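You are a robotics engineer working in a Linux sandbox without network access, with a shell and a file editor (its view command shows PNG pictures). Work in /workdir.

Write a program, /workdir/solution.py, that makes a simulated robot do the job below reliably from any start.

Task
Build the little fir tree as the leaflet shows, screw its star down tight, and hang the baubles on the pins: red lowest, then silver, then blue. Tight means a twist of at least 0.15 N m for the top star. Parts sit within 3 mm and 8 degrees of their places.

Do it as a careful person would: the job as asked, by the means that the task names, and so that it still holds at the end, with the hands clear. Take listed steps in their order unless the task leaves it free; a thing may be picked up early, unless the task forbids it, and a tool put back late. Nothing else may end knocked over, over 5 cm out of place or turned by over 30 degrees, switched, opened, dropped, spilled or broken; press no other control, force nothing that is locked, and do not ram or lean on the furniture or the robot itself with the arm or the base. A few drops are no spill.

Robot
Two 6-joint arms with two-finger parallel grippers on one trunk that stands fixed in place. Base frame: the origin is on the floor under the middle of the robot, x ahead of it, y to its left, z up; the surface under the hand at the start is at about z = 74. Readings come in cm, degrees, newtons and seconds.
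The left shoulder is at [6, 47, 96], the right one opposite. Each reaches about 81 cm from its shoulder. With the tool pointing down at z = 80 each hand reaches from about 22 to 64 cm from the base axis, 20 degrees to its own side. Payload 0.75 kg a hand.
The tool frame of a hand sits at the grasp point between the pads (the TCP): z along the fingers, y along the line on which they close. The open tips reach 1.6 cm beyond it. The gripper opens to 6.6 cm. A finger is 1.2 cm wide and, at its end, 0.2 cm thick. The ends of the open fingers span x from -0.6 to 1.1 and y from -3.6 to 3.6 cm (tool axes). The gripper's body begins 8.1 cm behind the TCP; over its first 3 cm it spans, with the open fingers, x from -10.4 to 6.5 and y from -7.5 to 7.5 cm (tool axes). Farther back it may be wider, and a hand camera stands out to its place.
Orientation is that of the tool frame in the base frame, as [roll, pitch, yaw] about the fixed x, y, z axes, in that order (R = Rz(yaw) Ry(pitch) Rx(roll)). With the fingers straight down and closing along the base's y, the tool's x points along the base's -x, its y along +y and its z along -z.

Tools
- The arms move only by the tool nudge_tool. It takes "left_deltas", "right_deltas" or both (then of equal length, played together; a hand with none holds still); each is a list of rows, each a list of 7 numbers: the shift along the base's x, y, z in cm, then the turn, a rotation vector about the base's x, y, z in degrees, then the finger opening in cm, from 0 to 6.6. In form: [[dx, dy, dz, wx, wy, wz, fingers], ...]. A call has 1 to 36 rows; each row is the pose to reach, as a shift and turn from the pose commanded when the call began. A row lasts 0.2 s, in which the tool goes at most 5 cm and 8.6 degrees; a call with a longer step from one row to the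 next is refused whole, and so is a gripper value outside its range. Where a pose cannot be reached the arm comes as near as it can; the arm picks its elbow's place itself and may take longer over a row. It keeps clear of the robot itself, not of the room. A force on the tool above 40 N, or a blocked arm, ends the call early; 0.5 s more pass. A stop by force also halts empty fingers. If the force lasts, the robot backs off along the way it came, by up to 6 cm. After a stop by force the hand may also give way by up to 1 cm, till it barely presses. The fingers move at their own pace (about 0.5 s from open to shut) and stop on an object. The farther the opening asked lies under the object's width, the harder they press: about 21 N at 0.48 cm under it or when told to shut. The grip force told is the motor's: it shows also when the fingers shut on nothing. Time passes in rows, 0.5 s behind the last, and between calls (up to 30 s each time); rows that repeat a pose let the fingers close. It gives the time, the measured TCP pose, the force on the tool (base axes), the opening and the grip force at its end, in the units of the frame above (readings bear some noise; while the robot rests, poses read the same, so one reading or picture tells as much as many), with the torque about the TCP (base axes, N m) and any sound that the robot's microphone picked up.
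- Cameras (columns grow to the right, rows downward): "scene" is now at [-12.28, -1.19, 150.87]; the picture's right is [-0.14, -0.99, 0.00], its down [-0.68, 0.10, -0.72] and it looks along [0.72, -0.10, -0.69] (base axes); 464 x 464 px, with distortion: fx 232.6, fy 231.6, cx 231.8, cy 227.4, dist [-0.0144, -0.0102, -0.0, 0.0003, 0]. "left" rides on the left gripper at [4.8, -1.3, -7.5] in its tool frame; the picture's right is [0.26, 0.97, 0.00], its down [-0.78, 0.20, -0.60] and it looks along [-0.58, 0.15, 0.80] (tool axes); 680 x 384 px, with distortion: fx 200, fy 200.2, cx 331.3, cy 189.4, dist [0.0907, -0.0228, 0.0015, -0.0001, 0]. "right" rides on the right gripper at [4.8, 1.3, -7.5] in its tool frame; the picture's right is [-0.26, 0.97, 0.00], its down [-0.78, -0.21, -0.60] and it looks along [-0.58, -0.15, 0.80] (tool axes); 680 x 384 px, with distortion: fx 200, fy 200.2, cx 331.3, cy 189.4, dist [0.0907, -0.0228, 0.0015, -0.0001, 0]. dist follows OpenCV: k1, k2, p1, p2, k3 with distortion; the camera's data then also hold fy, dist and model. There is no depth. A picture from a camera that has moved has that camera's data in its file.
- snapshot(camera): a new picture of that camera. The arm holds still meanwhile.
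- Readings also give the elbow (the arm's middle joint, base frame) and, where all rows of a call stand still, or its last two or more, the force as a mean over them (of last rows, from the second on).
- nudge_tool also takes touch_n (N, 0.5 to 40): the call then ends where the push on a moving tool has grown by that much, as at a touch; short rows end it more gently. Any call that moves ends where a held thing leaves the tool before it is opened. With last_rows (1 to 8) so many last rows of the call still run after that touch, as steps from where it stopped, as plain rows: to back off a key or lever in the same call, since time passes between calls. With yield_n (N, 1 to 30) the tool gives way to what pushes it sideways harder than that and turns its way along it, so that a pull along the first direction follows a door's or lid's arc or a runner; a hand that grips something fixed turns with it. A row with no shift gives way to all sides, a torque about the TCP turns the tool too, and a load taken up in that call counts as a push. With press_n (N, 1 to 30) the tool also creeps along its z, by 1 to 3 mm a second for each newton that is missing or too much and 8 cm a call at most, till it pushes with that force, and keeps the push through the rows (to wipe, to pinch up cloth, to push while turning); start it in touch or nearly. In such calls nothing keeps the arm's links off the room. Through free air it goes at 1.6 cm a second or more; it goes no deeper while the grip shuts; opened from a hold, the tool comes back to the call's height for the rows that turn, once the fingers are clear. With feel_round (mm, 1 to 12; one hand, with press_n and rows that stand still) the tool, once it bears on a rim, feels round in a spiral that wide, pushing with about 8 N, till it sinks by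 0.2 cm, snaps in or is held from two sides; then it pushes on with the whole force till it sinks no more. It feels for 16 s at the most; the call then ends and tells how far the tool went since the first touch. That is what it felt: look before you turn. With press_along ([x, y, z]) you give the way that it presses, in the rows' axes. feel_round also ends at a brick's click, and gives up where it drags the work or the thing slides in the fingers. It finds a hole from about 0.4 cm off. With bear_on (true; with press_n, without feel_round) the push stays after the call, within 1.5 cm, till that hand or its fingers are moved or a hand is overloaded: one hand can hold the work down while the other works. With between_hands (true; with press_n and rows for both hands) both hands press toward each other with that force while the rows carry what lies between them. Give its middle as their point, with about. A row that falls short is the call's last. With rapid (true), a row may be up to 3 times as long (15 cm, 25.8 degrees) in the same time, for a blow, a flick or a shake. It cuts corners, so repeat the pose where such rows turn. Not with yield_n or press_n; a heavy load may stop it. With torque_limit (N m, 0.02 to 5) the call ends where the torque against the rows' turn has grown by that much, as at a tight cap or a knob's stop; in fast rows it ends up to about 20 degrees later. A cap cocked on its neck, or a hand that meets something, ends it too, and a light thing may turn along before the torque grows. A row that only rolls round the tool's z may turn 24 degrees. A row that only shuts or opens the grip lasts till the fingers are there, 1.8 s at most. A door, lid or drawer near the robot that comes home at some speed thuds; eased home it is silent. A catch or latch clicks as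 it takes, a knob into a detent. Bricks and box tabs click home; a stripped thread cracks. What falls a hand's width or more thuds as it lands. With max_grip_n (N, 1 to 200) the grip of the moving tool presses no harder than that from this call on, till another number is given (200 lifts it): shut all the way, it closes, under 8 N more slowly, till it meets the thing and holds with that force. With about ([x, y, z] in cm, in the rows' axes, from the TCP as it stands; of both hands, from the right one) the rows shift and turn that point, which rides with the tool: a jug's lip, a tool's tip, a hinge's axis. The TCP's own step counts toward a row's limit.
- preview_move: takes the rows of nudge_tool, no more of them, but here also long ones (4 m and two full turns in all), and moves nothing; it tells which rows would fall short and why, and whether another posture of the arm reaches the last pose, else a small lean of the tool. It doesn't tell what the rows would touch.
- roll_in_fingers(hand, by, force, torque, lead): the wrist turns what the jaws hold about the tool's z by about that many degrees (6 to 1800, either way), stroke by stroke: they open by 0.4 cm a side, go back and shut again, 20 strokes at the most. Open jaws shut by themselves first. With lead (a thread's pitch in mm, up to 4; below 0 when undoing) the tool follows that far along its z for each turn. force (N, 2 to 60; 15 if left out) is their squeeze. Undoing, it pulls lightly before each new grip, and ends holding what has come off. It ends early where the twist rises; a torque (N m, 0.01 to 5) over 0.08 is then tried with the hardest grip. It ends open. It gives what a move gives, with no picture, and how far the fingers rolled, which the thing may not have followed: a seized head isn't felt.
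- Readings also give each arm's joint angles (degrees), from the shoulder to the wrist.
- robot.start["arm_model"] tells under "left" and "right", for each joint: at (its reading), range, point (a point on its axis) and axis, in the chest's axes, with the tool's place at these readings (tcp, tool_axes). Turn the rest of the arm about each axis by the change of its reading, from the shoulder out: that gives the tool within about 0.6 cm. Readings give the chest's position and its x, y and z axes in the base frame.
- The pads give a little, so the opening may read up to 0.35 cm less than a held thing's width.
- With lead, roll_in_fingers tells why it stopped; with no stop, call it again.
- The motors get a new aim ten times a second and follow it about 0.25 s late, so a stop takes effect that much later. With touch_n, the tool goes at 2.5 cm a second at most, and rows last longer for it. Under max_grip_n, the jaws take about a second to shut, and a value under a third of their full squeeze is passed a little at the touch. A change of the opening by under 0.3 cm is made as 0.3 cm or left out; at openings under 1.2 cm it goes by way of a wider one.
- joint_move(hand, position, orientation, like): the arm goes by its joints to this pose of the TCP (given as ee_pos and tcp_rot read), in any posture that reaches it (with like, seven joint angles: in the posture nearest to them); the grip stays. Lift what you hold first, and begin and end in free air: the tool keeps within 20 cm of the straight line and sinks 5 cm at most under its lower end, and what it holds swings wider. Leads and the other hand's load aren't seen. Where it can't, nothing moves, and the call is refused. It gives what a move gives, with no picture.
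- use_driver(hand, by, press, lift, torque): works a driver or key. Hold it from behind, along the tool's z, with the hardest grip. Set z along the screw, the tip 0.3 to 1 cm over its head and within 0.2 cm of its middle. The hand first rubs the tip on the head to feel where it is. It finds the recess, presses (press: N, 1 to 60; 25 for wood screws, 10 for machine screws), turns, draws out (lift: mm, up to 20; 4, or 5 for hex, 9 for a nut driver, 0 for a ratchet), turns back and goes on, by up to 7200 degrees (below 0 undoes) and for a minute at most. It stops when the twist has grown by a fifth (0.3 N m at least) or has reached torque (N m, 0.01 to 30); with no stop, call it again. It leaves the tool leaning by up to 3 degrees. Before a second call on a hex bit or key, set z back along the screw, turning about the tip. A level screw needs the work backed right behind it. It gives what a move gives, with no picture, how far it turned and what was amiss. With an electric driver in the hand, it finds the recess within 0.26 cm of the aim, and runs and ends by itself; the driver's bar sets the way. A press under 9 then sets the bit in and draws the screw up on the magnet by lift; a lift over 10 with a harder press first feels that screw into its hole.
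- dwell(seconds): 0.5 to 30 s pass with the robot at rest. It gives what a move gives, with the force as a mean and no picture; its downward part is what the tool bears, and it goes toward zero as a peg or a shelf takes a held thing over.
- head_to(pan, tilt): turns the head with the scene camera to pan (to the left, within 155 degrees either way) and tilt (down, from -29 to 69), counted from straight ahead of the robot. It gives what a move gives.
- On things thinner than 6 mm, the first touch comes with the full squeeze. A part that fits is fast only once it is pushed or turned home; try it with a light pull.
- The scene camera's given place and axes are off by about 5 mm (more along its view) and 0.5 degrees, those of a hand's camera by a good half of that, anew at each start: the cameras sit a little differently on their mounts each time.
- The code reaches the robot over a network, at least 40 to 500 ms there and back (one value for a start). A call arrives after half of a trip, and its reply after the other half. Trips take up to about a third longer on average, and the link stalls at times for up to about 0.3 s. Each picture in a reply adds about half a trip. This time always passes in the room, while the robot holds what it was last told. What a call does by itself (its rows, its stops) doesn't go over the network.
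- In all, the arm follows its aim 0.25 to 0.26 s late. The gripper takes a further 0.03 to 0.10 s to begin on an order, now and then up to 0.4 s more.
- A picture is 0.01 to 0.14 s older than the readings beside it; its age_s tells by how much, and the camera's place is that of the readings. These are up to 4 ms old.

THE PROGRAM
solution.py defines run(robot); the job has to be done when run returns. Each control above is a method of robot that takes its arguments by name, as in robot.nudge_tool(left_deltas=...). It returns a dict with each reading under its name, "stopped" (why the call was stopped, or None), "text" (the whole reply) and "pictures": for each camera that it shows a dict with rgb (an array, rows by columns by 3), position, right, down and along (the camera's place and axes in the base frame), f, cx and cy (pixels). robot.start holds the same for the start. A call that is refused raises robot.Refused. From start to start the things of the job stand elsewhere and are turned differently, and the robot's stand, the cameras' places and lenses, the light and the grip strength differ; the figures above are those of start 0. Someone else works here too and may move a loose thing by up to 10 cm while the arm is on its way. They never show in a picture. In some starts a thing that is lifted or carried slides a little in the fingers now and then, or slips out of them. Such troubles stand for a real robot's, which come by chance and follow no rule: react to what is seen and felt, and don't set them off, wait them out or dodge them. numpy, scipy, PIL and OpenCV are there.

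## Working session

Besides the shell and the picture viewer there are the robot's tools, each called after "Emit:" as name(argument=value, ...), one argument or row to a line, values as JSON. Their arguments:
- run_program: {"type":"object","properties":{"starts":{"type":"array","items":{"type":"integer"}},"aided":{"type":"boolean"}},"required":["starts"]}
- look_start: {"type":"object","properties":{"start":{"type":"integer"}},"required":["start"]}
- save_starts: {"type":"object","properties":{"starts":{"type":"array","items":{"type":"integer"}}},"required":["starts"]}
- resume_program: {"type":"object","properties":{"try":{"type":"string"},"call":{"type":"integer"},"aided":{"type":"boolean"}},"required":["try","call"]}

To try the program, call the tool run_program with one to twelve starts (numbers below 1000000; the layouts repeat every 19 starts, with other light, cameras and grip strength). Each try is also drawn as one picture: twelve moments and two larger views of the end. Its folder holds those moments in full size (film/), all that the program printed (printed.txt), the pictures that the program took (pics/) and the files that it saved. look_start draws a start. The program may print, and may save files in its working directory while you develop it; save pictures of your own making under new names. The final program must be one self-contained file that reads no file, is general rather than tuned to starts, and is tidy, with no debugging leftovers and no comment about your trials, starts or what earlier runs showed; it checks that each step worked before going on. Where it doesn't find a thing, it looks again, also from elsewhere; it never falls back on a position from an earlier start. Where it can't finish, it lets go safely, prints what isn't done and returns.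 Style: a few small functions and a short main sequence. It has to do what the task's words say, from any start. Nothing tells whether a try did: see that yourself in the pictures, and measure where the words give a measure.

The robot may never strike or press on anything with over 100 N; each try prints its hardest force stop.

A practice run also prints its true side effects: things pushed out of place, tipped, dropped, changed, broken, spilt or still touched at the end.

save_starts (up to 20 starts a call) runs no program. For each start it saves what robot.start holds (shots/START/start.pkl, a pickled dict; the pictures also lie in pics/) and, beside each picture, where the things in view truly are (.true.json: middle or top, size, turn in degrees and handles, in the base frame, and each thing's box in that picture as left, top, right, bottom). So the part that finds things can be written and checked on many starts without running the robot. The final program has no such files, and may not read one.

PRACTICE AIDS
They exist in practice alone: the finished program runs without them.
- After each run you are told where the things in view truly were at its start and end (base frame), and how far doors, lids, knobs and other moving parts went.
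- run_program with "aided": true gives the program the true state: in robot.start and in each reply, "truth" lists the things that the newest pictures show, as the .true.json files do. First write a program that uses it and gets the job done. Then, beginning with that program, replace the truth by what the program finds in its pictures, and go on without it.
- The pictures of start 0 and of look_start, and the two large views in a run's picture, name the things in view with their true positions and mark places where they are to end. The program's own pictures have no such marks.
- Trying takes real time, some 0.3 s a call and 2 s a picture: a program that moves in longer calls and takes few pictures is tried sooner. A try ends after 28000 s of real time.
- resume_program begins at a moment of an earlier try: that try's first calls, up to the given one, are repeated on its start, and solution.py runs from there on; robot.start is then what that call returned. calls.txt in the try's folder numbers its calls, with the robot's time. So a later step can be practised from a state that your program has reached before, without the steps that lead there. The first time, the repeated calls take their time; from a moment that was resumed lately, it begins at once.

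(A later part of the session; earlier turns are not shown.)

```bash
cd /workdir; cat w/src/10_core.py w/src/15_room.py
```

```text
"""Builds the fir tree, screws its star down and hangs the baubles.

The arms first calibrate themselves from their own pictures. From then on all
poses are true ones: 4x4 matrices in the base frame, in cm and degrees.
"""
import contextlib
import copy
import itertools
import warnings
from dataclasses import dataclass

import cv2
import numpy as np
from scipy.spatial import ConvexHull
from scipy.spatial.distance import cdist
from scipy.spatial.transform import Rotation

X, Y, Z = np.eye(3)
OPEN = 6.6
RANDOM = np.random.default_rng(0)


class Trouble(Exception):
    """A step did not work."""


# ---------------------------------------------------------------- geometry

def unit(v):
    return v / (np.linalg.norm(v, axis=-1, keepdims=True) + 1e-12)


def length(v):
    return np.linalg.norm(v, axis=-1)


def angle(a, b):
    return np.degrees(np.arccos(np.clip((unit(a) * unit(b)).sum(-1), -1, 1)))


def heading(v):
    return np.degrees(np.arctan2(v[..., 1], v[..., 0]))


def wrap(degrees, period=360):
    return (degrees + period / 2) % period - period / 2


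def shift(v):
    pose = np.zeros(np.shape(v)[:-1] + (4, 4)) + np.eye(4)
    pose[..., :3, 3] = v
    return pose


def turn(vector):
    """The pose that turns by a rotation vector."""
    pose = shift(np.zeros(np.shape(vector)))
    matrix = Rotation.from_rotvec(np.reshape(vector, (-1, 3)), degrees=True).as_matrix()
    pose[..., :3, :3] = matrix.reshape(pose.shape[:-2] + (3, 3))
    return pose


def spin(axis, degrees):
    """The pose that turns about the x (0), y (1) or z (2) axis."""
    radians = np.radians(degrees)
    pose = np.zeros(np.shape(degrees) + (4, 4)) + np.eye(4)
    i, j = (axis + 1) % 3, (axis + 2) % 3
    pose[..., i, i] = pose[..., j, j] = np.cos(radians)
    pose[..., j, i], pose[..., i, j] = np.sin(radians), -np.sin(radians)
    return pose


def place(pose):
    return pose[..., :3, 3]


def rotation_of(pose):
    return Rotation.from_matrix(pose[..., :3, :3]).as_rotvec(degrees=True)


def inverse(pose):
    back = np.zeros_like(pose) + np.eye(4)
    back[..., :3, :3] = np.swapaxes(pose[..., :3, :3], -1, -2)
    back[..., :3, 3] = -np.einsum('...ij,...i->...j', pose[..., :3, :3], place(pose))
    return back


def carry(pose, points):
    return points @ np.swapaxes(pose[..., :3, :3], -1, -2) + place(pose)[..., None, :]


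def moved(pose, by):
    """The pose shifted by by[:3] and turned about its own origin by by[3:]."""
    by = np.asarray(by, float)
    return shift(place(pose) + by[..., :3]) @ turn(by[..., 3:]) @ shift(-place(pose)) @ pose


def difference(pose, origin):
    """What `moved` needs to take origin to pose."""
    return np.r_[place(pose) - place(origin), rotation_of(pose @ inverse(origin))]


def pointing(towards, pitch, roll=0.0):
    """A tool heading `towards`, `pitch` below level, with its camera on the near side."""
    return spin(2, towards) @ spin(1, 90.0 + np.asarray(pitch)) @ spin(2, roll)


def upright(position, yaw=0.0):
    return shift(position) @ spin(2, yaw)


def between(a, b, spacing):
    count = max(1, int(round(length(np.subtract(b, a)) / spacing)))
    return a + np.outer((np.arange(count) + 0.5) / count, np.subtract(b, a))


def circle(radius, z, count=24):
    a = np.linspace(0, 2 * np.pi, count, endpoint=False)
    return np.c_[radius * np.cos(a), radius * np.sin(a), np.full(count, float(z))]


def with_radius(points, radius):
    return np.concatenate([points, np.broadcast_to(radius, points.shape[:-1])[..., None]], -1)


def grid(*axes):
    return np.stack(np.meshgrid(*axes, indexing='ij'), -1).reshape(-1, len(axes))


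# -------------------------------------------------------------------- arms

class Arm:
    """One arm. Joint vectors are motor readings; `offsets` make them true angles."""

    UPPER, FORE, HAND, BEND = 30.59, 30.0, 19.97, 11.31
    LOW = np.array([-170, -60, 24, -160, 14, -168])
    HIGH = np.array([170, 66, 172, 160, 120, 168])

    def __init__(self, robot, side):
        self.robot, self.side, self.partner = robot, side, None
        self.sign = 1 if side == 'left' else -1
        waist = robot.start['arm_model'][side]['point'][1]
        self.shoulder = np.add(waist, robot.start['chest position'])
        self.offsets, self.level, self.gains = np.zeros(6), np.eye(4), np.ones(3, np.float32)
        self.take(robot.start)
        self.anchor()
        self.opening = OPEN
        self.rest = shift([26, 36 * self.sign, 108]) @ pointing(-20 * self.sign, 85)
        self.given_mount = inverse(self.reading) @ camera_pose(robot.start['pictures'][side])
        self.mount = self.given_mount

    def forward(self, q):
        q = np.moveaxis(np.asarray(q, float), -1, 0)
        elbow = shift(self.shoulder) @ spin(2, -self.sign * q[0]) @ spin(1, q[1] + self.BEND) @ shift(self.UPPER * Z)
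        wrist = elbow @ spin(1, q[2] - self.BEND) @ shift(self.FORE * Z) @ spin(2, -self.sign * q[3])
        return wrist @ spin(1, q[4]) @ spin(2, -self.sign * q[5]) @ shift(self.HAND * Z)

    def backward(self, pose):
        wrist = place(pose) - self.HAND * pose[..., :3, 2] - self.shoulder
        span, waist = length(wrist), heading(wrist)
        a, b = self.UPPER, self.FORE
        elbow = np.degrees(np.arccos(np.clip((span ** 2 - a * a - b * b) / (2 * a * b), -1, 1)))
        lift = np.degrees(np.arccos(np.clip((span ** 2 + a * a - b * b) / (2 * a * span), -1, 1)))
        lean = angle(wrist, Z) - lift
        m = spin(1, -lean - elbow) @ spin(2, -waist) @ pose
        twist, roll = heading(m[..., :3, 2]), heading(m[..., 2, :3] * [-1, 1, 1])
        return np.stack([-self.sign * waist, lean - self.BEND, elbow + self.BEND,
                         -self.sign * twist, angle(m[..., :3, 2], Z), -self.sign * roll], -1)

    def pose_at(self, q):
        return self.level @ self.forward(q + self.offsets)

    def solve(self, pose):
        return self.backward(inverse(self.level) @ pose) - self.offsets

    def slack(self, pose):
        """Degrees left to the nearest joint limit; negative where out of reach."""
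        q = self.solve(pose)
        return np.minimum(q - self.LOW, self.HIGH - q).min(-1)

    def links(self, poses):
        """Balls that cover the forearm and the outer half of the upper arm."""
        q = self.solve(poses)
        elbow = place(shift(self.shoulder) @ spin(2, -self.sign * q[..., 0]) @ spin(1, q[..., 1] + self.BEND) @ shift(self.UPPER * Z))
        wrist = place(poses) - self.HAND * poses[..., :3, 2]
        points = [elbow + t * (wrist - elbow) for t in np.linspace(0, 1, 7)] + [elbow + t * (self.shoulder - elbow) for t in (0.2, 0.4)]
        return with_radius(np.stack(points, -2), 4.0)

    def balls(self, pose):
        """Balls for the arm and its hand at this pose."""
        return np.r_[self.links(pose), with_radius(carry(pose, hand_points(self.width)), 0.2)]

    def roll(self, pose):
        """How far the wrist is rolled about the tool's z at this pose."""
        return -self.sign * self.solve(pose)[..., 5]

    @property
    def pose(self):
        return self.pose_at(self.joints)

    def take(self, reply):
        side = self.side
        self.reading = shift(reply[side + '_ee_pos'])
        self.reading[:3, :3] = Rotation.from_euler('xyz', reply[side + '_tcp_rot'], degrees=True).as_matrix()
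        self.joints = self.backward(self.reading)
        self.force = np.array(reply[side + '_force'])
        self.torque = np.array(reply[side + '_torque'])
        self.width = reply[side + '_grip_width']

    def command(self, q, travel):
        """The joint aim that makes up for sag, and for friction against `travel`."""
        reach = length((place(self.forward(q) @ shift(-self.HAND * Z)) - self.shoulder)[:2])
        sag = np.array([0, 0.026 * reach, 0.35, 0, 0.05, 0])
        friction = np.array([0.14, 0.0175 * reach, 0.3, 0.18, 0.24, 0.12])
        return q - sag + friction * np.clip(travel / 0.1, -1, 1)

    def aims(self, path):
        """The poses to command, one a row, along a list of joint vectors."""
        aims, last, travel = [self.aim], self.joints, np.zeros(6)
        for q in path:
            if np.any(q != last):
                travel = q - last
            by = difference(self.forward(self.command(q, travel)), aims[-1])
            count = int(max(length(by[:3]) / 4.7, length(by[3:]) / 8.2)) + 1
            aims += [moved(aims[-1], by * (k + 1) / count) for k in range(count)]
            last = q
        return aims[1:]

    def follow(self, path, **options):
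        """Runs along a list of joint vectors."""
        aims = self.aims(path)
        for first in range(0, len(aims), 36):
            self.goal = path[-1]
            stop = self.nudge(aims[first:first + 36], **options)
            if stop:
                raise Trouble(f'the {self.side} arm {stop}')

    def nudge(self, aims, **options):
        """Commands these poses in one call; returns why it was stopped, if it was."""
        rows = [[*difference(aim, self.aim).tolist(), self.opening] for aim in aims]
        reply = self.robot.nudge_tool(**{self.side + '_deltas': rows}, **options)
        self.take(reply)
        self.aim = aims[-1]
        stop = reply['stopped'] or ('fell short' if f'{self.side} hand out of reach' in reply['text'] else None)
        for arm in (self, self.partner) if stop else ():
            arm.take(reply)
            arm.anchor()
        return stop

    def anchor(self):
        """Takes the measured pose for the commanded one, which is only roughly known after a stop."""
        self.aim, self.goal, self.exact = self.reading, self.joints, False

    def joint_path(self, q, detour=0.0, count=1):
        """Evenly timed joint vectors that lead to q, bulging out by `detour` on the way."""
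        t = np.linspace(0, 1, 41)[:, None]
        way = self.goal + t * (q - self.goal) + (1 - (2 * t - 1) ** 4) * detour
        poses = self.forward(way)
        rows = np.maximum(length(np.diff(place(poses), axis=0)) / 3.0,
                          length(rotation_of(poses[1:] @ inverse(poses[:-1]))) / 5.5)
        clock = np.r_[0, np.cumsum(rows + 1e-6)]
        ticks = np.linspace(0, clock[-1], max(count, int(np.ceil(clock[-1]))) + 1)[1:]
        return np.array([np.interp(ticks, clock, joint) for joint in way.T]).T

    def line_path(self, poses, step=2.0):
        path, start = [], self.pose_at(self.goal)
        for pose in poses:
            by = difference(pose, start)
            count = max(1, int(np.ceil(max(length(by[:3]) / step, length(by[3:]) / min(5.5, 4 * step)))))
            path += [self.solve(moved(start, by * (k + 1) / count)) for k in range(count)]
            start = pose
        return path

    def line(self, *poses, step=2.0, **options):
        self.follow(self.line_path(poses, step), **options)

    def jump(self, pose):
        """Goes there by the robot's own joint move, which also fixes the commanded pose."""
        q = self.solve(pose)
        aim = self.forward(self.command(q, np.zeros(6)))
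        euler = Rotation.from_matrix(aim[:3, :3]).as_euler('xyz', degrees=True)
        self.take(self.robot.joint_move(hand=self.side, position=place(aim).tolist(),
                                        orientation=euler.tolist(), like=np.insert(q, 2, 0).tolist()))
        self.aim, self.goal, self.exact = aim, q, True

    def grip(self, opening, **options):
        self.opening = float(np.clip(opening, 0, OPEN))
        self.nudge([self.aim] * 2, **options)

    def look(self):
        return View(self.robot.snapshot(camera=self.side)['pictures'][self.side], self)


def camera_pose(picture):
    axes = np.array([picture['right'], picture['down'], picture['along']]).T
    pose = shift(picture['position'])
    pose[:3, :3] = Rotation.from_matrix(axes).as_matrix()
    return pose


# ------------------------------------------------------------------ solids

class Hull:
    """A convex solid."""

    def __init__(self, corners):
        self.hull = ConvexHull(corners)
        self.planes = np.unique(self.hull.equations.round(3), axis=0).astype(np.float32)

    def gap(self, points):
        flat = np.float32(points).reshape(-1, 3)
        return (self.planes[:, :3] @ flat.T + self.planes[:, 3:]).max(0).reshape(points.shape[:-1])

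    def crossed(self, eye, rays, margin):
        """Which rays from the eye pass through it."""
        rates = rays @ self.planes[:, :3].T
        ranges = (margin - self.planes[:, :3] @ eye - self.planes[:, 3]) / (rates + 1e-9)
        return np.where(rates < 0, ranges, 0).max(-1) < np.where(rates >= 0, ranges, np.inf).min(-1)

    def wire(self, spacing):
        """Its corners, and points along its edges."""
        hull, points = self.hull, [self.hull.points[self.hull.vertices]]
        for face, others in enumerate(hull.neighbors):
            for corner, other in enumerate(others):
                if other > face and angle(hull.equations[face, :3], hull.equations[other, :3]) > 25:
                    points.append(between(*hull.points[np.delete(hull.simplices[face], corner)], spacing))
        return np.concatenate(points)


def block(xs, ys, zs, pose=np.eye(4)):
    return Hull(carry(pose, grid(xs, ys, zs)))


FINGER = Hull(np.r_[grid([-0.15, 0.8], [0, 0.2], [1.6]), grid([-2, 2.05], [0.25, 2.15], [-3]),
                    grid([-2.8, 2.7], [0.35, 2.7], [-5]), grid([-2.2, 2.2], [0.2, 3.3], [-8.1])])
BODY = [block([-3.7, 3.1], [-7.5, 7.5], [-10, -7.2]),
        Hull(np.r_[grid([-10.4], [-2.3, 2.3], [-9.6]), grid([-11.6, 1.2], [-2.4, 2.4], [-13.3, -12])]),
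        block([3, 6.5], [-2.5, 2.5], [-9, -6.5]),
        block([-4, 3], [-3, 3], [-23, -10])]
FINGER_WIRE = np.r_[FINGER.wire(2.5), [point for point in FINGER.wire(0.5) if point[2] > -1.5]]
BODY_WIRE = np.concatenate([hull.wire(4.0) for hull in BODY])


def hand_points(opening):
    finger = FINGER_WIRE + opening / 2 * Y
    return np.r_[finger, finger * [1, -1, 1], BODY_WIRE]


def hand_gap(poses, opening, balls):
    """How far a hand at each of these poses stays from the balls (x, y, z, radius)."""
    local = carry(inverse(poses), balls[..., :3])
    local[..., 1] = np.abs(local[..., 1])
    gaps = [hull.gap(local) for hull in BODY] + [FINGER.gap(local - opening / 2 * Y)]
    return (np.min(gaps, 0) - balls[..., 3]).min(-1, initial=99)


def ball_gap(balls, others):
    centres = balls[..., :3].reshape(-1, 3)
    spans = [(cdist(piece, others[:, :3]) - others[:, 3]).min(-1, initial=99)
             for piece in np.array_split(centres, len(centres) // 1000 + 1)]
    return (np.concatenate(spans).reshape(balls.shape[:-1]) - balls[..., 3]).min(-1)


def carry_balls(poses, balls):
    return with_radius(carry(poses, balls[:, :3]), balls[:, 3])
```

```bash
cd /workdir; cat w/src/20_view.py w/src/30_shapes.py w/src/40_kinds.py
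```

```text
# ---------------------------------------------------------------- pictures

class Map:
    """An image, kept in whole numbers to save memory."""

    def __init__(self, image, kind=np.uint8, scale=1):
        self.image, self.scale = image if scale == 1 else kind(image * scale + 0.5), np.float32(scale)

    def at(self, pixels):
        """Its values at these pixels; 0 outside it."""
        flat = np.float32(pixels).reshape(-1, 2)
        values = cv2.remap(self.image, np.resize(flat, (len(flat) // 512 + 1, 512, 2)), None, cv2.INTER_LINEAR)
        channels = self.image.shape[2:]
        return values.reshape((-1,) + channels)[:len(flat)].reshape(pixels.shape[:-1] + channels) / self.scale


class View:
    """A picture and where it was taken from; `arm` is given for a hand camera."""

    def __init__(self, picture, arm=None):
        self.arm, self.rgb, self.maps = arm, np.asarray(picture['rgb'], np.uint8), {}
        self.focal = np.array([picture['f'], picture['fy']])
        self.centre = np.array([picture['cx'], picture['cy']])
        self.distortion = np.array(picture['dist'], float)
        self.pose = camera_pose(picture)
        if arm:
            self.joints = arm.backward(self.pose @ inverse(arm.given_mount))
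            self.locate()
            self.hands = [(arm.mount, arm.width, []), (inverse(arm.partner.pose) @ self.pose, arm.partner.width, BODY)]
        else:
            self.maps['clear'] = np.ones(self.rgb.shape[:2], np.uint8)

    def locate(self):
        self.pose = self.arm.pose_at(self.joints) @ self.arm.mount

    def within(self, frame):
        """The same picture, with its pose counted from that frame."""
        twin = copy.copy(self)
        twin.pose = inverse(frame) @ self.pose
        return twin

    def without(self, balls):
        """The same picture, with what lies behind these balls masked."""
        twin = copy.copy(self)
        twin.maps = {'clear': self.clear.copy()}
        for ball_, pixel in zip(balls, self.project(balls[:, :3])):
            radius = 1.3 * self.focal[0] * ball_[3] / length(ball_[:3] - self.eye)
            cv2.circle(twin.clear, pixel.astype(int).tolist(), int(min(radius, 150)), 0, -1)
        return twin

    @property
    def eye(self):
        return place(self.pose)

    def project(self, points):
        local = (points - self.eye) @ self.pose[:3, :3]
        flat = local[..., :2] / np.maximum(local[..., 2:], 1e-3)
        r2 = (flat ** 2).sum(-1, keepdims=True)
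        k1, k2, p1, p2, k3 = self.distortion
        inner = np.minimum(r2, 3.2)
        pixels = flat * (1 + inner * (k1 + inner * (k2 + inner * k3)) + 2 * (flat @ [p2, p1])[..., None]) + r2 * [p2, p1]
        return np.where(r2 < 3.2, pixels * self.focal + self.centre, -1000.0)

    def rays(self, pixels):
        """Directions of pixels in the camera's own frame."""
        flat = cv2.undistortPoints(((pixels - self.centre) / self.focal)[:, None], np.eye(3), self.distortion)
        return unit(np.c_[flat[:, 0], np.ones(len(pixels))])

    @property
    def clear(self):
        """1 where the hands don't hide the view."""
        if 'clear' not in self.maps:
            height, width = self.rgb.shape[:2]
            rays = self.rays(grid(np.arange(0, height, 4) + 1.5, np.arange(0, width, 4) + 1.5)[:, ::-1])
            hidden = False
            for lens, opening, body in self.hands:
                eye, ways = place(lens), rays @ lens[:3, :3].T
                for side in ([1, 1, 1], [1, -1, 1]):
                    hidden = hidden | FINGER.crossed(eye * side - opening / 2 * Y, ways * side, margin=0.12)
                for hull in body:
                    hidden = hidden | hull.crossed(eye, ways, margin=0.3)
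            self.maps['clear'] = cv2.resize(np.uint8(~hidden).reshape(-1, (width + 3) // 4), (width, height))
        return self.maps['clear']

    def sees(self, points):
        return Map(self.clear).at(self.project(points)) > 0

    @property
    def smooth(self):
        gains = self.arm.gains if self.arm else 1
        return np.minimum(cv2.GaussianBlur(np.float32(self.rgb), (0, 0), 0.6) * gains, 255)

    @property
    def colours(self):
        """The smoothed picture, with a fourth channel that is 1 where the fingers don't hide it."""
        if 'colours' not in self.maps:
            self.maps['colours'] = Map(np.dstack([self.smooth, self.clear]), np.uint16, 250)
        return self.maps['colours']

    @property
    def stains(self):
        """From 0 to 1: thin gold, dark spots and plain gold; the fourth channel marks clear pixels."""
        if 'stains' not in self.maps:
            logs = np.log(self.smooth + 8)
            yellow, dark = logs[..., 1] - logs[..., 2], -logs[..., 0]
            wire = cv2.morphologyEx(yellow, cv2.MORPH_TOPHAT, np.ones((9, 9))) / 0.16 - 0.25
            hole = cv2.morphologyEx(dark, cv2.MORPH_TOPHAT, np.ones((35, 35))) / 0.4 - 0.3
            stains = np.dstack([wire, hole, yellow / 0.3 - 1.3]).clip(0, 1)
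            self.maps['stains'] = Map(np.dstack([cv2.GaussianBlur(stains, (0, 0), 0.8), self.clear]), np.uint8, 250)
        return self.maps['stains']

    def edge_map(self, blur):
        """Edge strength as 1 plus a vector at twice the edge normal's angle; the third channel marks clear pixels."""
        if blur not in self.maps:
            rgb = cv2.GaussianBlur(np.float32(self.rgb), (0, 0), 0.8)
            level = cv2.blur(rgb.mean(2), (5, 5)) + 25
            dx, dy = (cv2.Sobel(rgb, -1, k, 1 - k) / 8 for k in (1, 0))
            xx, xy, yy = ((a * b).sum(2) for a, b in ((dx, dx), (dx, dy), (dy, dy)))
            field = np.dstack([xx - yy, 2 * xy]) * (self.clear / (xx + yy + (0.05 * level) ** 2))[..., None]
            self.maps[blur] = Map(np.dstack([1 + (cv2.GaussianBlur(field, (0, 0), blur) if blur else field), self.clear]), np.uint8, 125)
        return self.maps[blur]


# ------------------------------------------------------------- calibration

def match_features(views):
    """Pairs of sightings of one spot: two view numbers and two rays each."""
    sift = cv2.SIFT_create(1500, contrastThreshold=0.01, enable_precise_upscale=True)
    found = []
    for view in views:
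        grey = cv2.cvtColor(view.rgb, cv2.COLOR_RGB2GRAY)
        spots, codes = sift.detectAndCompute(grey, view.clear.astype(np.uint8))
        codes = np.sqrt(codes / codes.sum(1, keepdims=True))
        found.append((view.rays(np.array([spot.pt for spot in spots])), codes))
    pairs = []
    for i, j in itertools.combinations(range(len(views)), 2):
        (rays_i, codes_i), (rays_j, codes_j) = found[i], found[j]
        gap = 1 - codes_i @ codes_j.T
        best, two = gap.argmin(1), np.partition(gap, 1, axis=1)[:, :2]
        keep = (two[:, 0] < 0.6 * two[:, 1]) & (gap.argmin(0)[best] == np.arange(len(best)))
        if keep.sum() >= 8:
            pairs.append(np.c_[np.tile([i, j], (keep.sum(), 1)), rays_i[keep], rays_j[best[keep]]])
    return np.concatenate(pairs)


def sight_lines(views, pairs):
    poses = np.array([view.pose for view in views])
    first, second = poses[pairs[:, 0].astype(int)], poses[pairs[:, 1].astype(int)]
    return (place(first), np.einsum('nij,nj->ni', first[:, :3, :3], pairs[:, 2:5]),
            place(second), np.einsum('nij,nj->ni', second[:, :3, :3], pairs[:, 5:8]))


def miss(views, pairs):
    """By how many degrees each pair's lines of sight miss one another."""
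    eye_a, a, eye_b, b = sight_lines(views, pairs)
    across_a, across_b = np.cross(eye_b - eye_a, a), np.cross(eye_b - eye_a, b)
    return np.degrees((across_a * b).sum(1) / np.hypot(length(across_a), length(across_b)))


def calibrate(arms, views):
    """Finds the joint offsets and camera mounts that make the pictures agree."""
    pairs = match_features(views)
    spread = np.tile([1.5, 0.7, 0.7, 3, 3, 3] + [0.3] * 6, 2)

    def apply(x):
        for arm, values in zip(arms, x.reshape(2, 12)):
            arm.offsets, arm.mount = values[:6], moved(arm.given_mount, values[6:])
        for view in views:
            view.locate()
        return miss(views, pairs)

    x = np.zeros(24)
    for scale in np.geomspace(3, 0.1, 10).tolist() + [0.1] * 6:
        errors = apply(x)
        slopes = np.array([(apply(x + step) - errors) / 0.01 for step in 0.01 * np.eye(24)]).T
        weights = 1 / (1 + (errors / scale) ** 2) ** 2 / 0.3 ** 2
        x = x - np.linalg.solve(slopes.T @ (slopes * weights[:, None]) + np.diag(spread ** -2),
                                slopes.T @ (weights * errors) + x / spread ** 2)
    return pairs[np.abs(apply(x)) < 0.2]


# ------------------------------------------------------------------ shapes
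# A shape is a list of edge samples. A row holds a point, the edge's direction, the
# normals of the two faces that meet there, a radius (for round bodies) and a weight.
# A round body's edge shows from all sides, unless its "normals" are made by `shadowed`.

def edges(points, directions, face=0.0, other=0.0, radius=0.0, weight=1.0):
    rows = np.zeros((len(points), 14))
    rows[:, 0:3], rows[:, 3:6], rows[:, 6:9], rows[:, 9:12] = points, unit(directions), face, other
    rows[:, 12], rows[:, 13] = radius, weight
    return rows


def rod(a, b, radius, spacing=0.3):
    points = between(a, b, spacing)
    return np.concatenate([edges(points, np.subtract(b, a), radius=r) for r in (radius, -radius)])


def ball(radius, count=40):
    return edges(np.zeros((count, 3)), directions(count), radius=radius)


def directions(count):
    """Evenly spread unit vectors."""
    k = np.arange(count)
    z = 1 - (2 * k + 1) / count
    return np.c_[np.sqrt(1 - z * z) * np.cos(2.39996 * k), np.sqrt(1 - z * z) * np.sin(2.39996 * k), z]


def rim(radius, z, rise, other_rise, count=20, weight=1.0):
    """A circular edge between two faces whose normals rise by so many degrees."""
    out = circle(1, 0, count)
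    faces = [out * np.cos(a) + Z * np.sin(a) for a in np.radians([rise, other_rise])]
    return edges(circle(radius, z, count), np.cross(Z, out), *faces, weight=weight)


def contour(corners, z, up, spacing, walls=True, weight=1.0):
    """The edges of a level face, given anticlockwise; `up` is 1 or -1."""
    corners = np.c_[corners, np.full(len(corners), z)]
    sides = zip(corners, np.roll(corners, -1, 0))
    return np.concatenate([edges(between(a, b, spacing), b - a, up * Z, unit(np.cross(b - a, Z)) if walls else up * Z,
                                 weight=weight) for a, b in sides])


def slab(corners, low, high, spacing):
    return np.r_[contour(corners, high, 1, spacing), contour(corners, low, -1, spacing)]


def posed(shape, pose):
    vectors = shape[:, 3:12].reshape(-1, 3) @ pose[:3, :3].T
    return np.c_[carry(pose, shape[:, :3]), vectors.reshape(-1, 9), shape[:, 12:]]


def shadowed(points, radius):
    """Vectors whose product with the way to the eye is under -1 where a ball at the origin hides these points."""
    return points / np.sqrt(length(points) ** 2 - radius ** 2)[:, None]


def mirrored(half):
    """A full outline from its first quarter."""
    right = np.r_[np.array(half) * [1, -1], np.array(half)[::-1]]
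    return np.r_[right, -right]


def outline(shape, poses, eye):
    """Where the edges show from `eye`: points, directions across and along them, and weights."""
    sight = unit(carry(inverse(poses), eye[None]) - shape[:, :3])
    facing = np.maximum((sight * shape[:, 6:9]).sum(-1), (sight * shape[:, 9:12]).sum(-1))
    weights = shape[:, 13] * (facing > np.where(shape[:, 12], -1, 0.05))
    across = unit(np.cross(shape[:, 3:6], sight))
    axes = np.swapaxes(poses[..., :3, :3], -1, -2)
    points = carry(poses, shape[:, :3] + shape[:, 12:13] * across)
    return points, across @ axes, np.cross(sight, across) @ axes, weights


def evidence(shape, poses, views, blur=0):
    """How well the pictures show the shape at each pose (up to 1), and how many views of it that rests on."""
    total, count = 0.0, 0.0
    for view in views:
        points, _, along, weights = outline(shape, poses, view.eye)
        pixels = view.project(points)
        run = unit(view.project(points + 0.05 * along) - pixels)
        found = view.edge_map(blur).at(pixels) - np.float32([1, 1, 0])
        weights = weights * found[..., 2] * np.minimum(1, 20 / length(points - view.eye)) ** 2
        match = found[..., 0] * (run[..., 1] ** 2 - run[..., 0] ** 2) - found[..., 1] * 2 * run[..., 0] * run[..., 1]
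        total, count = total + (weights * match).sum(-1), count + weights.sum(-1)
    whole = 0.6 * shape[:, 13].sum()
    return total / (count + 0.4 * whole), count / whole


def best_of(shape, poses, views, blur):
    poses = poses.reshape(-1, 4, 4)
    scores = [evidence(shape, piece, views, blur)[0] for piece in np.array_split(poses, len(poses) // 500 + 1)]
    return poses[np.concatenate(scores).argmax()]


def marks(points, stain, normal=0.0):
    """Points that show a stain, on a face with this normal or from all sides."""
    return np.c_[points, np.broadcast_to(normal, np.shape(points)), np.tile(np.eye(3)[stain], (len(points), 1))]


def staining(spots, poses, views):
    """How much of the marks the pictures show at each pose, from 0 to 1."""
    total, count = 0.0, 0.0
    for view in views:
        points = carry(poses, spots[:, :3])
        facing = (unit(carry(inverse(poses), view.eye[None]) - spots[:, :3]) * spots[:, 3:6]).sum(-1)
        found = view.stains.at(view.project(points))
        weights = (facing > np.where(length(spots[:, 3:6]) == 1, 0.25, -1)) * found[..., 3] * np.minimum(1, 20 / length(points - view.eye)) ** 2
        total, count = total + (weights * (found[..., :3] * spots[:, 6:]).sum(-1)).mean(-1), count + weights.mean(-1)
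    return (total + 0.05) / (count + 0.1)


def edge_offsets(shape, pose, view, reach):
    """For each edge in sight: its point, the way across it, how far that way it is seen, and a weight."""
    points, across, along, weights = outline(shape, pose, view.eye)
    pixel = length(points - view.eye) / view.focal[0]
    steps = np.maximum(reach, 1.8 * pixel)[:, None] * np.linspace(-1.5, 1.5, 25)
    probes = points[:, None] + steps[..., None] * across[:, None]
    colours = view.colours.at(view.project(probes + np.multiply.outer([-1, 0, 1], pixel[:, None] * along)[:, :, None])).mean(0)
    slope = length(colours[:, 2:, :3] - colours[:, :-2, :3]) * (colours[:, 2:, 3] * colours[:, :-2, 3] > 0.99)
    slope *= (pixel / (steps[:, 2] - steps[:, 0]))[:, None] / (colours[:, 10:15, :3].mean((1, 2))[:, None] + 25)
    inner = slope[:, 1:-1]
    peaks = (inner > slope[:, :-2]) & (inner >= slope[:, 2:]) & (slope[:, :-2] * slope[:, 2:] > 0)
    merit = peaks * inner / (inner + 0.06) * np.exp(-np.linspace(-1.25, 1.25, 21) ** 2)
    row, best = np.arange(len(points)), merit.argmax(1)
    before, top, after = (slope[row, best + k] for k in range(3))
    fine = 0.5 * (after - before) / np.maximum(2 * top - before - after, 1e-6)
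    offsets = steps[row, best + 2] + fine * (steps[:, 1] - steps[:, 0])
    weights = weights * merit[row, best] ** 2 / pixel ** 2
    keep = weights > 0
    return points[keep], across[keep], offsets[keep], weights[keep]


def fit(shape, pose, views, spread=(1, 1, 1, 30, 30, 30), reach=0.5, rounds=10):
    """Moves the pose until the shape's edges lie on those in the pictures, within about `spread` of the guess."""
    guess, stiffness = pose, np.asarray(spread, float) ** -2.0
    for tolerance in np.geomspace(reach, 0.08, rounds):
        points, across, offsets, weights = map(np.concatenate, zip(*[edge_offsets(shape, pose, view, tolerance) for view in views]))
        slopes = np.c_[across, np.radians(np.cross(points - place(pose), across))]
        strain, step = difference(pose, guess), np.zeros(6)
        for scale in (1.0, 0.5, 0.35):
            trust = 0.2 * weights / (1 + ((offsets - slopes @ step) / (scale * tolerance)) ** 2)
            step = np.linalg.solve(slopes.T @ (slopes * trust[:, None]) + np.diag(stiffness),
                                   slopes.T @ (trust * offsets) - stiffness * strain)
        pose = moved(pose, step)
    return pose




# ------------------------------------------------------------------- parts

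TABLE, BOARD = 74.0, 74.8
POT, POST, STUD = 4.0, 18.2, 19.8
STAR_FOOT, RING, PIN_SLOPE = 2.75, 2.4, 20
WIRE, DARK, GOLD = range(3)


@dataclass(eq=False)
class Grip:
    """A way to take a part: across its axis at the height `anchor`, from one of so many sides, within these angles."""
    width: float
    anchor: float = 0.0
    sides: int = 360
    pitches: tuple = (0, 360)
    rolls: tuple = (0, 0)
    leans: tuple = (0, 0)
    depths: tuple = (0.3, 1.25)
    pad: float = 0.28

    @property
    def opening(self):
        return self.width + 1.3

    def grasps(self, u):
        """Tool poses in the part's frame, from rows of four numbers between 0 and 1."""
        side = 360 / self.sides * np.floor(self.sides * u[:, 0])
        pitch, roll, lean, depth = (np.interp(u[:, k], [0, 1], span)
                                    for k, span in ((1, self.pitches), (2, self.rolls), (2, self.leans), (3, self.depths)))
        return shift(self.anchor * Z) @ pointing(side, pitch, roll) @ spin(0, lean) @ shift(-self.pad * X - depth[:, None] * Z)


@dataclass(eq=False)
class Kind:
    """A sort of part, with z along the way it stands on the tree."""
    name: str
    tint: tuple                 # its colour as log(red / green), log(blue / green)
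    shape: np.ndarray           # its edges
    blob: np.ndarray            # edges that look alike however it lies
    core: np.ndarray            # points that show its colour
    balls: np.ndarray           # balls that cover it
    tilts: tuple                # the ways it may lie
    heights: tuple              # how high its origin may lie above the floor
    grip: Grip
    rise: float = 0.0           # how far it reaches below its origin when upright
    marks: np.ndarray = None
    reach: float = 0.0          # a bough's half length

    def shown(self, poses, views, blur=0):
        """How well its edges and marks show at each pose."""
        score = evidence(self.shape, poses, views, blur)[0]
        return score if self.marks is None else 0.65 * score + 0.35 * staining(self.marks, poses, views)

    def likeness(self, tints):
        return np.exp(-(length(tints - self.tint) / (0.17 + 0.3 * length(self.tint))) ** 2)


def stand_kind():
    square = mirrored([[0.444, 0.444]])
    post = [edges(between([x, y, 5], [x, y, POST], 0.8), Z, np.sign(x) * X, np.sign(y) * Y) for x, y in square]
    pot = rim(5.85, POT - 0.08, 0, 90, 40)
    top = [contour(square, POST, 1, 0.3), rod(18.8 * Z, 19.6 * Z, 0.28, 0.15), rim(0.2, STUD, 90, 45, 8)]
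    balls = np.r_[with_radius(between(POT * Z, STUD * Z, 0.8), 0.6), with_radius(circle(4.9, 3, 24), 1.1),
                  with_radius(np.r_[circle(3.1, 2.5, 12), circle(1.2, 2.5, 4)], 1.6)]
    return Kind('stand', (0.84, 0.03), np.concatenate([pot] + post + top), pot, circle(4, POT, 8), balls, (0,), (0,),
                Grip(0.89, anchor=14.5, sides=4, pitches=(45, 90), depths=(0, 0.3)))


def sleeve_kind():
    ends = [np.r_[rim(0.65, 1.3 * s, 90 * s, 90 * s, 16), rim(1.5, 1.3 * s, 90 * s, 0, 24)] for s in (1, -1)]
    balls = with_radius(np.r_[circle(0.9, 0.7, 8), circle(0.9, -0.7, 8)], 0.75)
    return Kind('sleeve', (0.33, -0.22), np.concatenate([rod(-1.3 * Z, 1.3 * Z, 1.5)] + ends), ball(1.65),
                circle(1, 0, 4), balls, (0, 30, 90), (1.3, 1.7, 2.1), Grip(3.0), 1.3)


def bead_kind():
    ends = [np.r_[rim(0.65, 0.9 * s, 90 * s, 90 * s, 16, 1.5), rim(0.95, 0.9 * s, 90 * s, 40 * s, weight=0.6),
                  rim(1.25, 0.485 * s, 40 * s, 0, weight=0.8)] for s in (1, -1)]
    return Kind('bead', (0.25, -0.32), np.concatenate([rod(-0.48 * Z, 0.48 * Z, 1.25)] + ends), ball(1.25),
                circle(0.9, 0, 4), with_radius(circle(0.4, 0, 6), 0.9), (0, 45, 90), (0.9, 1.3, 1.7), Grip(2.5), 0.9,
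                np.concatenate([marks(circle(0.35, 0.9 * s, 5), DARK, s * Z) for s in (1, -1)]))


def bough_kind(name, reach, pinned):
    widths = np.array([[1.4, 1.5], [0.6 * reach, 1.26], [reach, 0.6]])
    snow = [[0.8 * reach, 0], [0.714 * reach, -0.84], [reach - 0.15, -0.5], [reach - 0.15, 0.5], [0.714 * reach, 0.84]]
    end = contour(snow, 0.5, 1, 0.4, walls=False)
    along = np.linspace(0.5 - reach, reach - 0.5, int(2 * reach))
    inset = np.interp(np.abs(along), *widths.T) - 0.55
    balls = with_radius(np.concatenate([np.c_[along, side * inset, 0 * along] for side in (-1, 1)]), 0.62)
    if pinned:
        pin = [reach + 0.2, 0, -0.04], [reach + 1.7, 0, 0.5]
        end = np.r_[end, rod(*pin, 0.135, 0.4)]
        balls = np.r_[balls, with_radius(np.r_[between(*pin, 0.4), between(*pin, 0.4) * [-1, 1, 1]], 0.25)]
    hole = contour(mirrored([[0.47, 0.47]]), 0.5, 1, 0.25, walls=False)
    shape = np.r_[slab(mirrored(widths), -0.5, 0.5, 0.8), hole, end, posed(end, spin(2, 180))]
    return Kind(name, (-0.4, -0.22), shape, rim(0.52, 0.5, 90, 90, 16), circle(1, 0.3, 6), balls, (0, 18), (0.5, 0.9, 1.3, 1.7, 2.1),
                Grip(3.0, sides=2, pitches=(30, 150), depths=(0.7, 1.6)), 0.5, reach=reach)


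def star_kind():
    corners = circle(1, 0, 20)[(5 + 2 * np.arange(10)) % 20, :2] * np.tile([[2.3], [1.15]], (5, 1))
    plate = posed(slab(corners, -0.4, 0.4, 0.38), spin(0, 90))
    plate = plate[(plate[:, 2] > -1) | (np.abs(plate[:, 0]) > 1.22)]
    collar = np.r_[rim(1.2, 0, -90, 0, 24), rim(1.2, 1.2, 0, 45, 24, 0.6), rod(0.1 * Z, 1.1 * Z, 1.2), rim(0.31, 0, -90, -90, 10)]
    points = np.c_[corners[::2, 0], np.zeros(5), corners[::2, 1]]
    balls = np.r_[with_radius(0.85 * points, 0.45), with_radius(0.4 * points, 0.7), with_radius(circle(0.6, -2.15, 6), 0.7)]
    return Kind('star', (0.2, -0.9), np.r_[plate, posed(collar, shift(-STAR_FOOT * Z))], None,
                0.4 * points, balls, (0, 90, 92, 102), (0.7, 1.2, 1.7), Grip(2.6, anchor=-2.2, depths=(0.5, 1.55)), STAR_FOOT,
                marks(np.r_[0.7 * points, circle(0.8, -2.3, 5)], GOLD))


def bauble_kind(colour, tint):
    spokes = circle(1, 0, 20)[:, ::-1]
    ring = RING * Z + 0.75 * spokes
    fitting = np.concatenate([rod(1.3 * Z, 1.6 * Z, 0.375, 0.15)] + [edges(ring, np.cross(X, spokes), radius=r) for r in (0.09, -0.09)])
    fitting[:, 6:12] = np.tile(shadowed(fitting[:, :3], 1.29), 2)
    shape = np.r_[ball(1.29), rim(0.375, 1.6, 90, 0, 10), fitting]
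    balls = np.r_[[[0, 0, 0, 1.3]], with_radius(RING * Z + circle(0.65, 0, 8)[:, ::-1], 0.25)]
    return Kind(colour + ' bauble', tint, shape, ball(1.29), circle(0.8, 0, 4), balls, (0, 80, 112, 140), (1.3, 1.7, 2.1),
                Grip(2.6, rolls=(0, 360)), 1.3, marks(ring, WIRE, shadowed(ring, 1.29)))


STAND, SLEEVE, BEAD, STAR = stand_kind(), sleeve_kind(), bead_kind(), star_kind()
BOUGHS = [bough_kind('longest bough', 10.5, True), bough_kind('long bough', 8.9, True), bough_kind('medium bough', 7.3, True),
          bough_kind('short bough', 5.5, False), bough_kind('shortest bough', 3.7, False)]
BAUBLES = [bauble_kind('red', (1.9, 0.2)), bauble_kind('silver', (0.07, -0.02)), bauble_kind('blue', (-0.86, 0.54))]
STACK = [SLEEVE, BOUGHS[0], BEAD, BOUGHS[1], BEAD, BOUGHS[2], BEAD, BOUGHS[3], BEAD, BOUGHS[4]]
KIT = [*BOUGHS, STAR, *2 * BAUBLES, *4 * [BEAD], SLEEVE]
ASKEW = Grip(3.0, sides=2, pitches=(60, 120), leans=(-35, 35), depths=(0.6, 1.0))
BY_PLATE = Grip(0.8, anchor=0.3, sides=2, pitches=(90, 90), depths=(0.5, 0.7), pad=0.0)
```

```bash
cd /workdir; cat w/src/45_find.py w/src/50_world.py
```

```text
# ----------------------------------------------------------------- finding

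SURE, LIKELY, POSSIBLE = 0.55, 0.35, 0.25


def nearest(views, point, count=6):
    return sorted((view for view in views if view.sees(point)), key=lambda view: length(view.eye - point))[:count]


def tints_at(points, views, within=45):
    """The colour that most pictures show at each point; NaN where none does."""
    seen = []
    for view in views:
        colours = view.colours.at(view.project(points))
        shown = (colours[..., 3] > 0.99) & (length(points - view.eye) < within)
        seen.append(np.where(shown[..., None], np.log((colours[..., [0, 2]] + 8) / (colours[..., [1]] + 8)), np.nan))
    ranked = np.sort(seen, 0)
    return np.take_along_axis(ranked, np.isfinite(ranked).sum(0, keepdims=True) // 2, 0)[0]


def balance(arm, views):
    """Takes the colour cast out of a hand camera, going by the table's cloth and the boards."""
    tints = tints_at(grid(np.arange(30, 60), np.arange(-50, 50), [BOARD]), views)
    red, blue = np.nanpercentile(tints * [1, -1], [25, 85], axis=0).mean(0) * [1, -1] - [0.02, -0.06]
    arm.gains = np.float32(np.exp(max(red, 0, blue) - np.array([red, 0, blue])))
    for view in views:
        del view.maps['colours']


def merit(kind, pose, views):
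    """How well the pictures bear out such a part at this pose: about 0.6 if true, 0.1 if not."""
    if not views:
        return 0.0
    likeness = np.nan_to_num(kind.likeness(tints_at(carry(pose, kind.core), views))).mean()
    return min(kind.shown(pose, views), evidence(kind.shape, pose, views)[0] + 0.08) * min(1.0, likeness / 0.4)


def settle(kind, poses, views, spread):
    """The pose that fits best, searched from these guesses; `spread` tells which ways it may vary."""
    for blur in (2, 1):
        best = np.resize(poses[np.argsort(-kind.shown(poses, views, blur))[:6]], (6, 4, 4))
        scatter = np.minimum(spread, [0.3] * 3 + [14] * 3) * RANDOM.random((72, 2)).repeat(3, 1)
        poses = np.r_[best, moved(np.tile(best, (12, 1, 1)), RANDOM.normal(size=(72, 6)) * scatter)]
    return fit(kind.shape, poses[kind.shown(poses, views, 1).argmax()], views, spread, reach=0.3)


def search(kind, pose, views, spread):
    """The pose that fits best within about `spread` of this one."""
    guesses = moved(pose, RANDOM.normal(size=(1500, 6)) * spread * np.linspace(0, 1.3, 1500)[:, None])
    poses = np.array([fit(kind.shape, pose, views, spread, reach=0.3), settle(kind, guesses, views, spread)])
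    strain = [length(difference(option, pose) / spread) for option in poses]
    return poses[np.argmax(kind.shown(poses, views) - 0.05 * np.minimum(strain, 2.5) - [0, 0.03])]


def peaks(kind, spots, views):
    """The spots that look most like the middle of such a part, the best first."""
    tiles, scores = np.unique(spots[:, :2] // 6, axis=0, return_inverse=True)[1].ravel(), np.zeros(len(spots))
    core = kind.core if kind.blob is not None else circle(1, 0, 6)
    for tile in range(tiles.max() + 1):
        members = np.flatnonzero(tiles == tile)
        close = nearest(views, spots[members].mean(0), 8)
        if close:
            scores[members] = np.nan_to_num(kind.likeness(tints_at(spots[members, None] + core, close))).mean(1)
            scores[scores < 0.25 * (tiles == tile)] = 0
            members = members[scores[members] > 0]
            if len(members) and kind.blob is not None:
                scores[members] = np.minimum(scores[members], 0.6) * evidence(kind.blob, shift(spots[members]), close, 2)[0]
    while scores.max() > 0.02:
        spot = spots[scores.argmax()]
        scores[length(spots - spot) < 2.2] = 0
        yield spot


def identify(kind, spot, views, count=300):
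    """The merit and the pose of such a part at about this spot, however it lies."""
    close, poses = nearest(views, spot + kind.core.mean(0)), []
    for tilt in kind.tilts if close else ():
        if kind in BAUBLES:
            start = fit(kind.blob, shift(spot), close, (0.3, 0.3, 0.1, 0.1, 0.1, 0.1), reach=0.35, rounds=4)
        else:
            start = shift(spot + RANDOM.normal(size=(count, 3)) * 0.22)
        first, last = RANDOM.uniform(0, 360, (2, count))
        if kind is STAR and tilt > 90:
            last = RANDOM.normal(90, 12, count)
        guesses = start @ spin(2, first) @ spin(1, RANDOM.normal(tilt, 9, count)) @ spin(2, last)
        lowest = (carry(guesses, kind.balls[:, :3])[..., 2] - kind.balls[:, 3]).min(1)
        if lowest.max() > TABLE - 0.6:
            poses.append(settle(kind, guesses[lowest > TABLE - 0.6], close, (1, 1, 1, 30, 30, 30)))
    if not poses:
        return 0.0, shift(spot)
    pose = poses[kind.shown(np.array(poses), close).argmax()]
    return merit(kind, pose, close), pose


def look_alikes(kind):
    return next((family for family in (BOUGHS, [BEAD, SLEEVE]) if kind in family), [kind])


def census(kinds, floor, views, taken, least):
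    """Looks for these parts above the floor points, away from the places taken. Returns (kind, pose) of those found."""
    wanted, taken, guesses, found = list(kinds), list(taken), [], []

    def free(point):
        return all(length(point - other) > 1.8 for other in taken)

    def accept(bar):
        for score, pose, kind in sorted(guesses, key=lambda guess: -guess[0]):
            ground = floor[length((floor - place(pose))[:, :2]).argmin(), 2]
            if score > bar and kind in wanted and free(place(pose)) and pose[2, 3] > ground - 0.1:
                wanted.remove(kind)
                taken.append(place(pose))
                found.append((kind, pose))

    for kind in dict.fromkeys(kinds):
        spots = np.concatenate([floor + height * Z for height in kind.heights])
        for spot in itertools.islice(filter(free, peaks(kind, spots, views)), kinds.count(kind) + 10):
            if kind not in wanted:
                break
            guesses.append(max(((*identify(other, spot, views), other) for other in look_alikes(kind)), key=lambda guess: guess[0]))
            accept(SURE)
    accept(least)
    return found


# ---------------------------------------------------------------- the room

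FIXTURES = [block([0, 120], [-90, 90], [0, TABLE]), block([-30, 18], [-70, 70], [0, 85]),
            block([-30, 16], [36, 58], [0, 100]), block([-30, 16], [-58, -36], [0, 100])]


class Part:
    """A thing of the job. Its `seat` is its pose on its `base`: the stand, an arm, or None for the room."""

    def __init__(self, kind, pose):
        self.kind, self.base, self.seat, self.lay = kind, None, pose, pose

    @property
    def pose(self):
        return self.base.pose @ self.seat if self.base else self.seat

    def put(self, pose, base=None):
        self.base, self.seat = base, inverse(base.pose) @ pose if base else pose
        self.lay = self.lay if base else pose

    @property
    def balls(self):
        return carry_balls(self.pose, self.kind.balls)


class Room:
    """The arms and all that is known of what lies around them."""

    def __init__(self, robot):
        self.robot, self.arms = robot, [Arm(robot, 'left'), Arm(robot, 'right')]
        self.arms[0].partner, self.arms[1].partner = self.arms[::-1]
        self.parts, self.stand, self.steps, self.front, self.mistaken = [], None, [], 24.0, []
        self.keep_out = np.zeros((0, 4))
        self.solids = list(FIXTURES)

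    def on(self, base):
        return [part for part in self.parts if part.base is base and part is not self.stand]

    def nearest(self, point):
        """The loose parts, the nearest to the point first."""
        return sorted(self.on(None), key=lambda part: length(place(part.pose) - point))

    def floor(self, points):
        """The points of the table, the boards or the racks that lie under these."""
        points = points * [1, 1, 0] + TABLE * Z
        for step in self.steps:
            top = step.hull.max_bound[2]
            points[step.gap(points * [1, 1, 0] + (TABLE + 0.1) * Z) < 0, 2] = top
        return points

    def floor_near(self, point, span):
        points = grid(np.arange(self.front - 1, 78, 0.5), np.arange(-56, 56, 0.5), [0])
        points = self.floor(points[(length((points - point)[:, :2]) < span) & (length((points - place(self.stand.pose))[:, :2]) > 6)])
        return points[np.min([solid.gap(points + Z) for solid in self.solids], 0) > 0]

    def obstacles(self, arm=None, skip=()):
        """Balls for the parts and, for an arm that is to move, for the other arm."""
        balls = [self.keep_out] + [part.balls for part in self.parts if part not in skip and (part.base or 0) is not arm]
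        if arm:
            balls.append(arm.partner.balls(arm.partner.pose))
        return np.concatenate(balls)

    def clearance(self, balls, obstacles):
        solids = [(solid.gap(balls[..., :3]) - balls[..., 3]).min(-1) for solid in self.solids + self.steps]
        return np.min(solids + [ball_gap(balls, obstacles)], 0)

    def load(self, arm):
        """Balls for what the hand holds, in its own frame."""
        return np.concatenate([np.zeros((0, 4))] + [carry_balls(part.seat, part.kind.balls) for part in self.on(arm)])

    def gap(self, arm, poses, opening, obstacles, loaded=False):
        """How far the arm stays from everything with its tool at each of these poses."""
        points = carry(poses, hand_points(opening))
        low, high = points.min((0, 1)) - 5, points.max((0, 1)) + 5
        close = obstacles[((obstacles[:, :3] > low) & (obstacles[:, :3] < high)).all(1)]
        gaps = [solid.gap(points).min(-1) for solid in self.solids + self.steps]
        if loaded and self.on(arm):
            gaps.append(self.clearance(carry_balls(poses, self.load(arm)), obstacles))
        return np.min(gaps + [hand_gap(poses, opening, close), self.clearance(arm.links(poses), obstacles)], 0)


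def match_rectangle(mask, points, half, side=0):
    """Where a rectangle of this half size fills the mask best, with nothing before or beside it."""
    offsets, options = grid(np.arange(-30, 30.1, 0.5), np.arange(-30, 30.1, 0.5), [0]), []
    for yaw in range(-24, 25, 2):
        local = offsets @ spin(2, yaw)[:3, :3]
        outside = (np.abs(local[:, :2]) - half).max(1)
        kernel = np.where(outside < 0, 1.0, -1.0 * ((outside < 2) & (local[:, 0] < half[0])))
        score = cv2.filter2D(np.float32(mask), -1, kernel.reshape(121, 121), borderType=cv2.BORDER_CONSTANT).ravel()
        score[points[:, 1] * side < 0] = 0
        options.append((score.max(), upright(points[score.argmax()], yaw)))
    return max(options, key=lambda option: option[0])[1]


def map_furniture(room, views):
    """Finds the table's front edge, the boards and the leaflet, and levels the arms' frame on the boards."""
    xs = np.arange(18, 82, 0.5)
    points = grid(xs, np.arange(-58, 58, 0.5), [BOARD])
    red, blue = tints_at(points, views).T.reshape(2, len(xs), -1)
    warmth = red - blue - np.nanpercentile((red - blue)[(xs > 30) & (xs < 58)], 20)
    edge = np.argmax((warmth < 0.25).mean(1) > 0.3)
    warmth[:edge + 1] = np.nan
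    wood, paper = (warmth > 0.55) & (red < 0.5), (warmth > 0.17) & (warmth < 0.6) & (xs[:, None] > 52)
    outline_, boards = slab(mirrored([[14.95, 12.97]]), -0.78, -0.06, 1.5), []
    for side in (1, -1):
        pose = match_rectangle(wood, points, (15, 13), side)
        boards.append(fit(outline_, pose, nearest(views, place(pose), 10), reach=1.0))
    across, middle = unit(place(boards[0]) - place(boards[1])), np.mean(place(np.array(boards)), 0)
    up = unit(np.cross(np.cross(across, boards[0][:3, 2] + boards[1][:3, 2]), across))
    level = shift([*middle[:2], BOARD]) @ turn(np.degrees(np.cross(up, Z))) @ shift(-middle)
    for arm in room.arms:
        arm.level = level
    for view in views:
        view.locate()
    boards = [upright([*place(board)[:2], BOARD], heading(board[:3, 0])) for board in boards]
    room.front = xs[edge]
    room.steps = [block([-15, 15], [-13, 13], [-5, 0], board) for board in boards]
    room.steps += [block([x - 1.5, x + 1.5], [-6, 10], [-5, 0.8], boards[1]) for x in (-10, -3.5)]
    leaflet = match_rectangle(paper, points, (2.6, 21)) @ shift(-3 * X)
    room.solids.append(Hull(carry(leaflet, np.r_[grid([0, 28], [-22, 22], [-5, 0]), grid([14.5, 28], [-22, 22], [27])])))
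```

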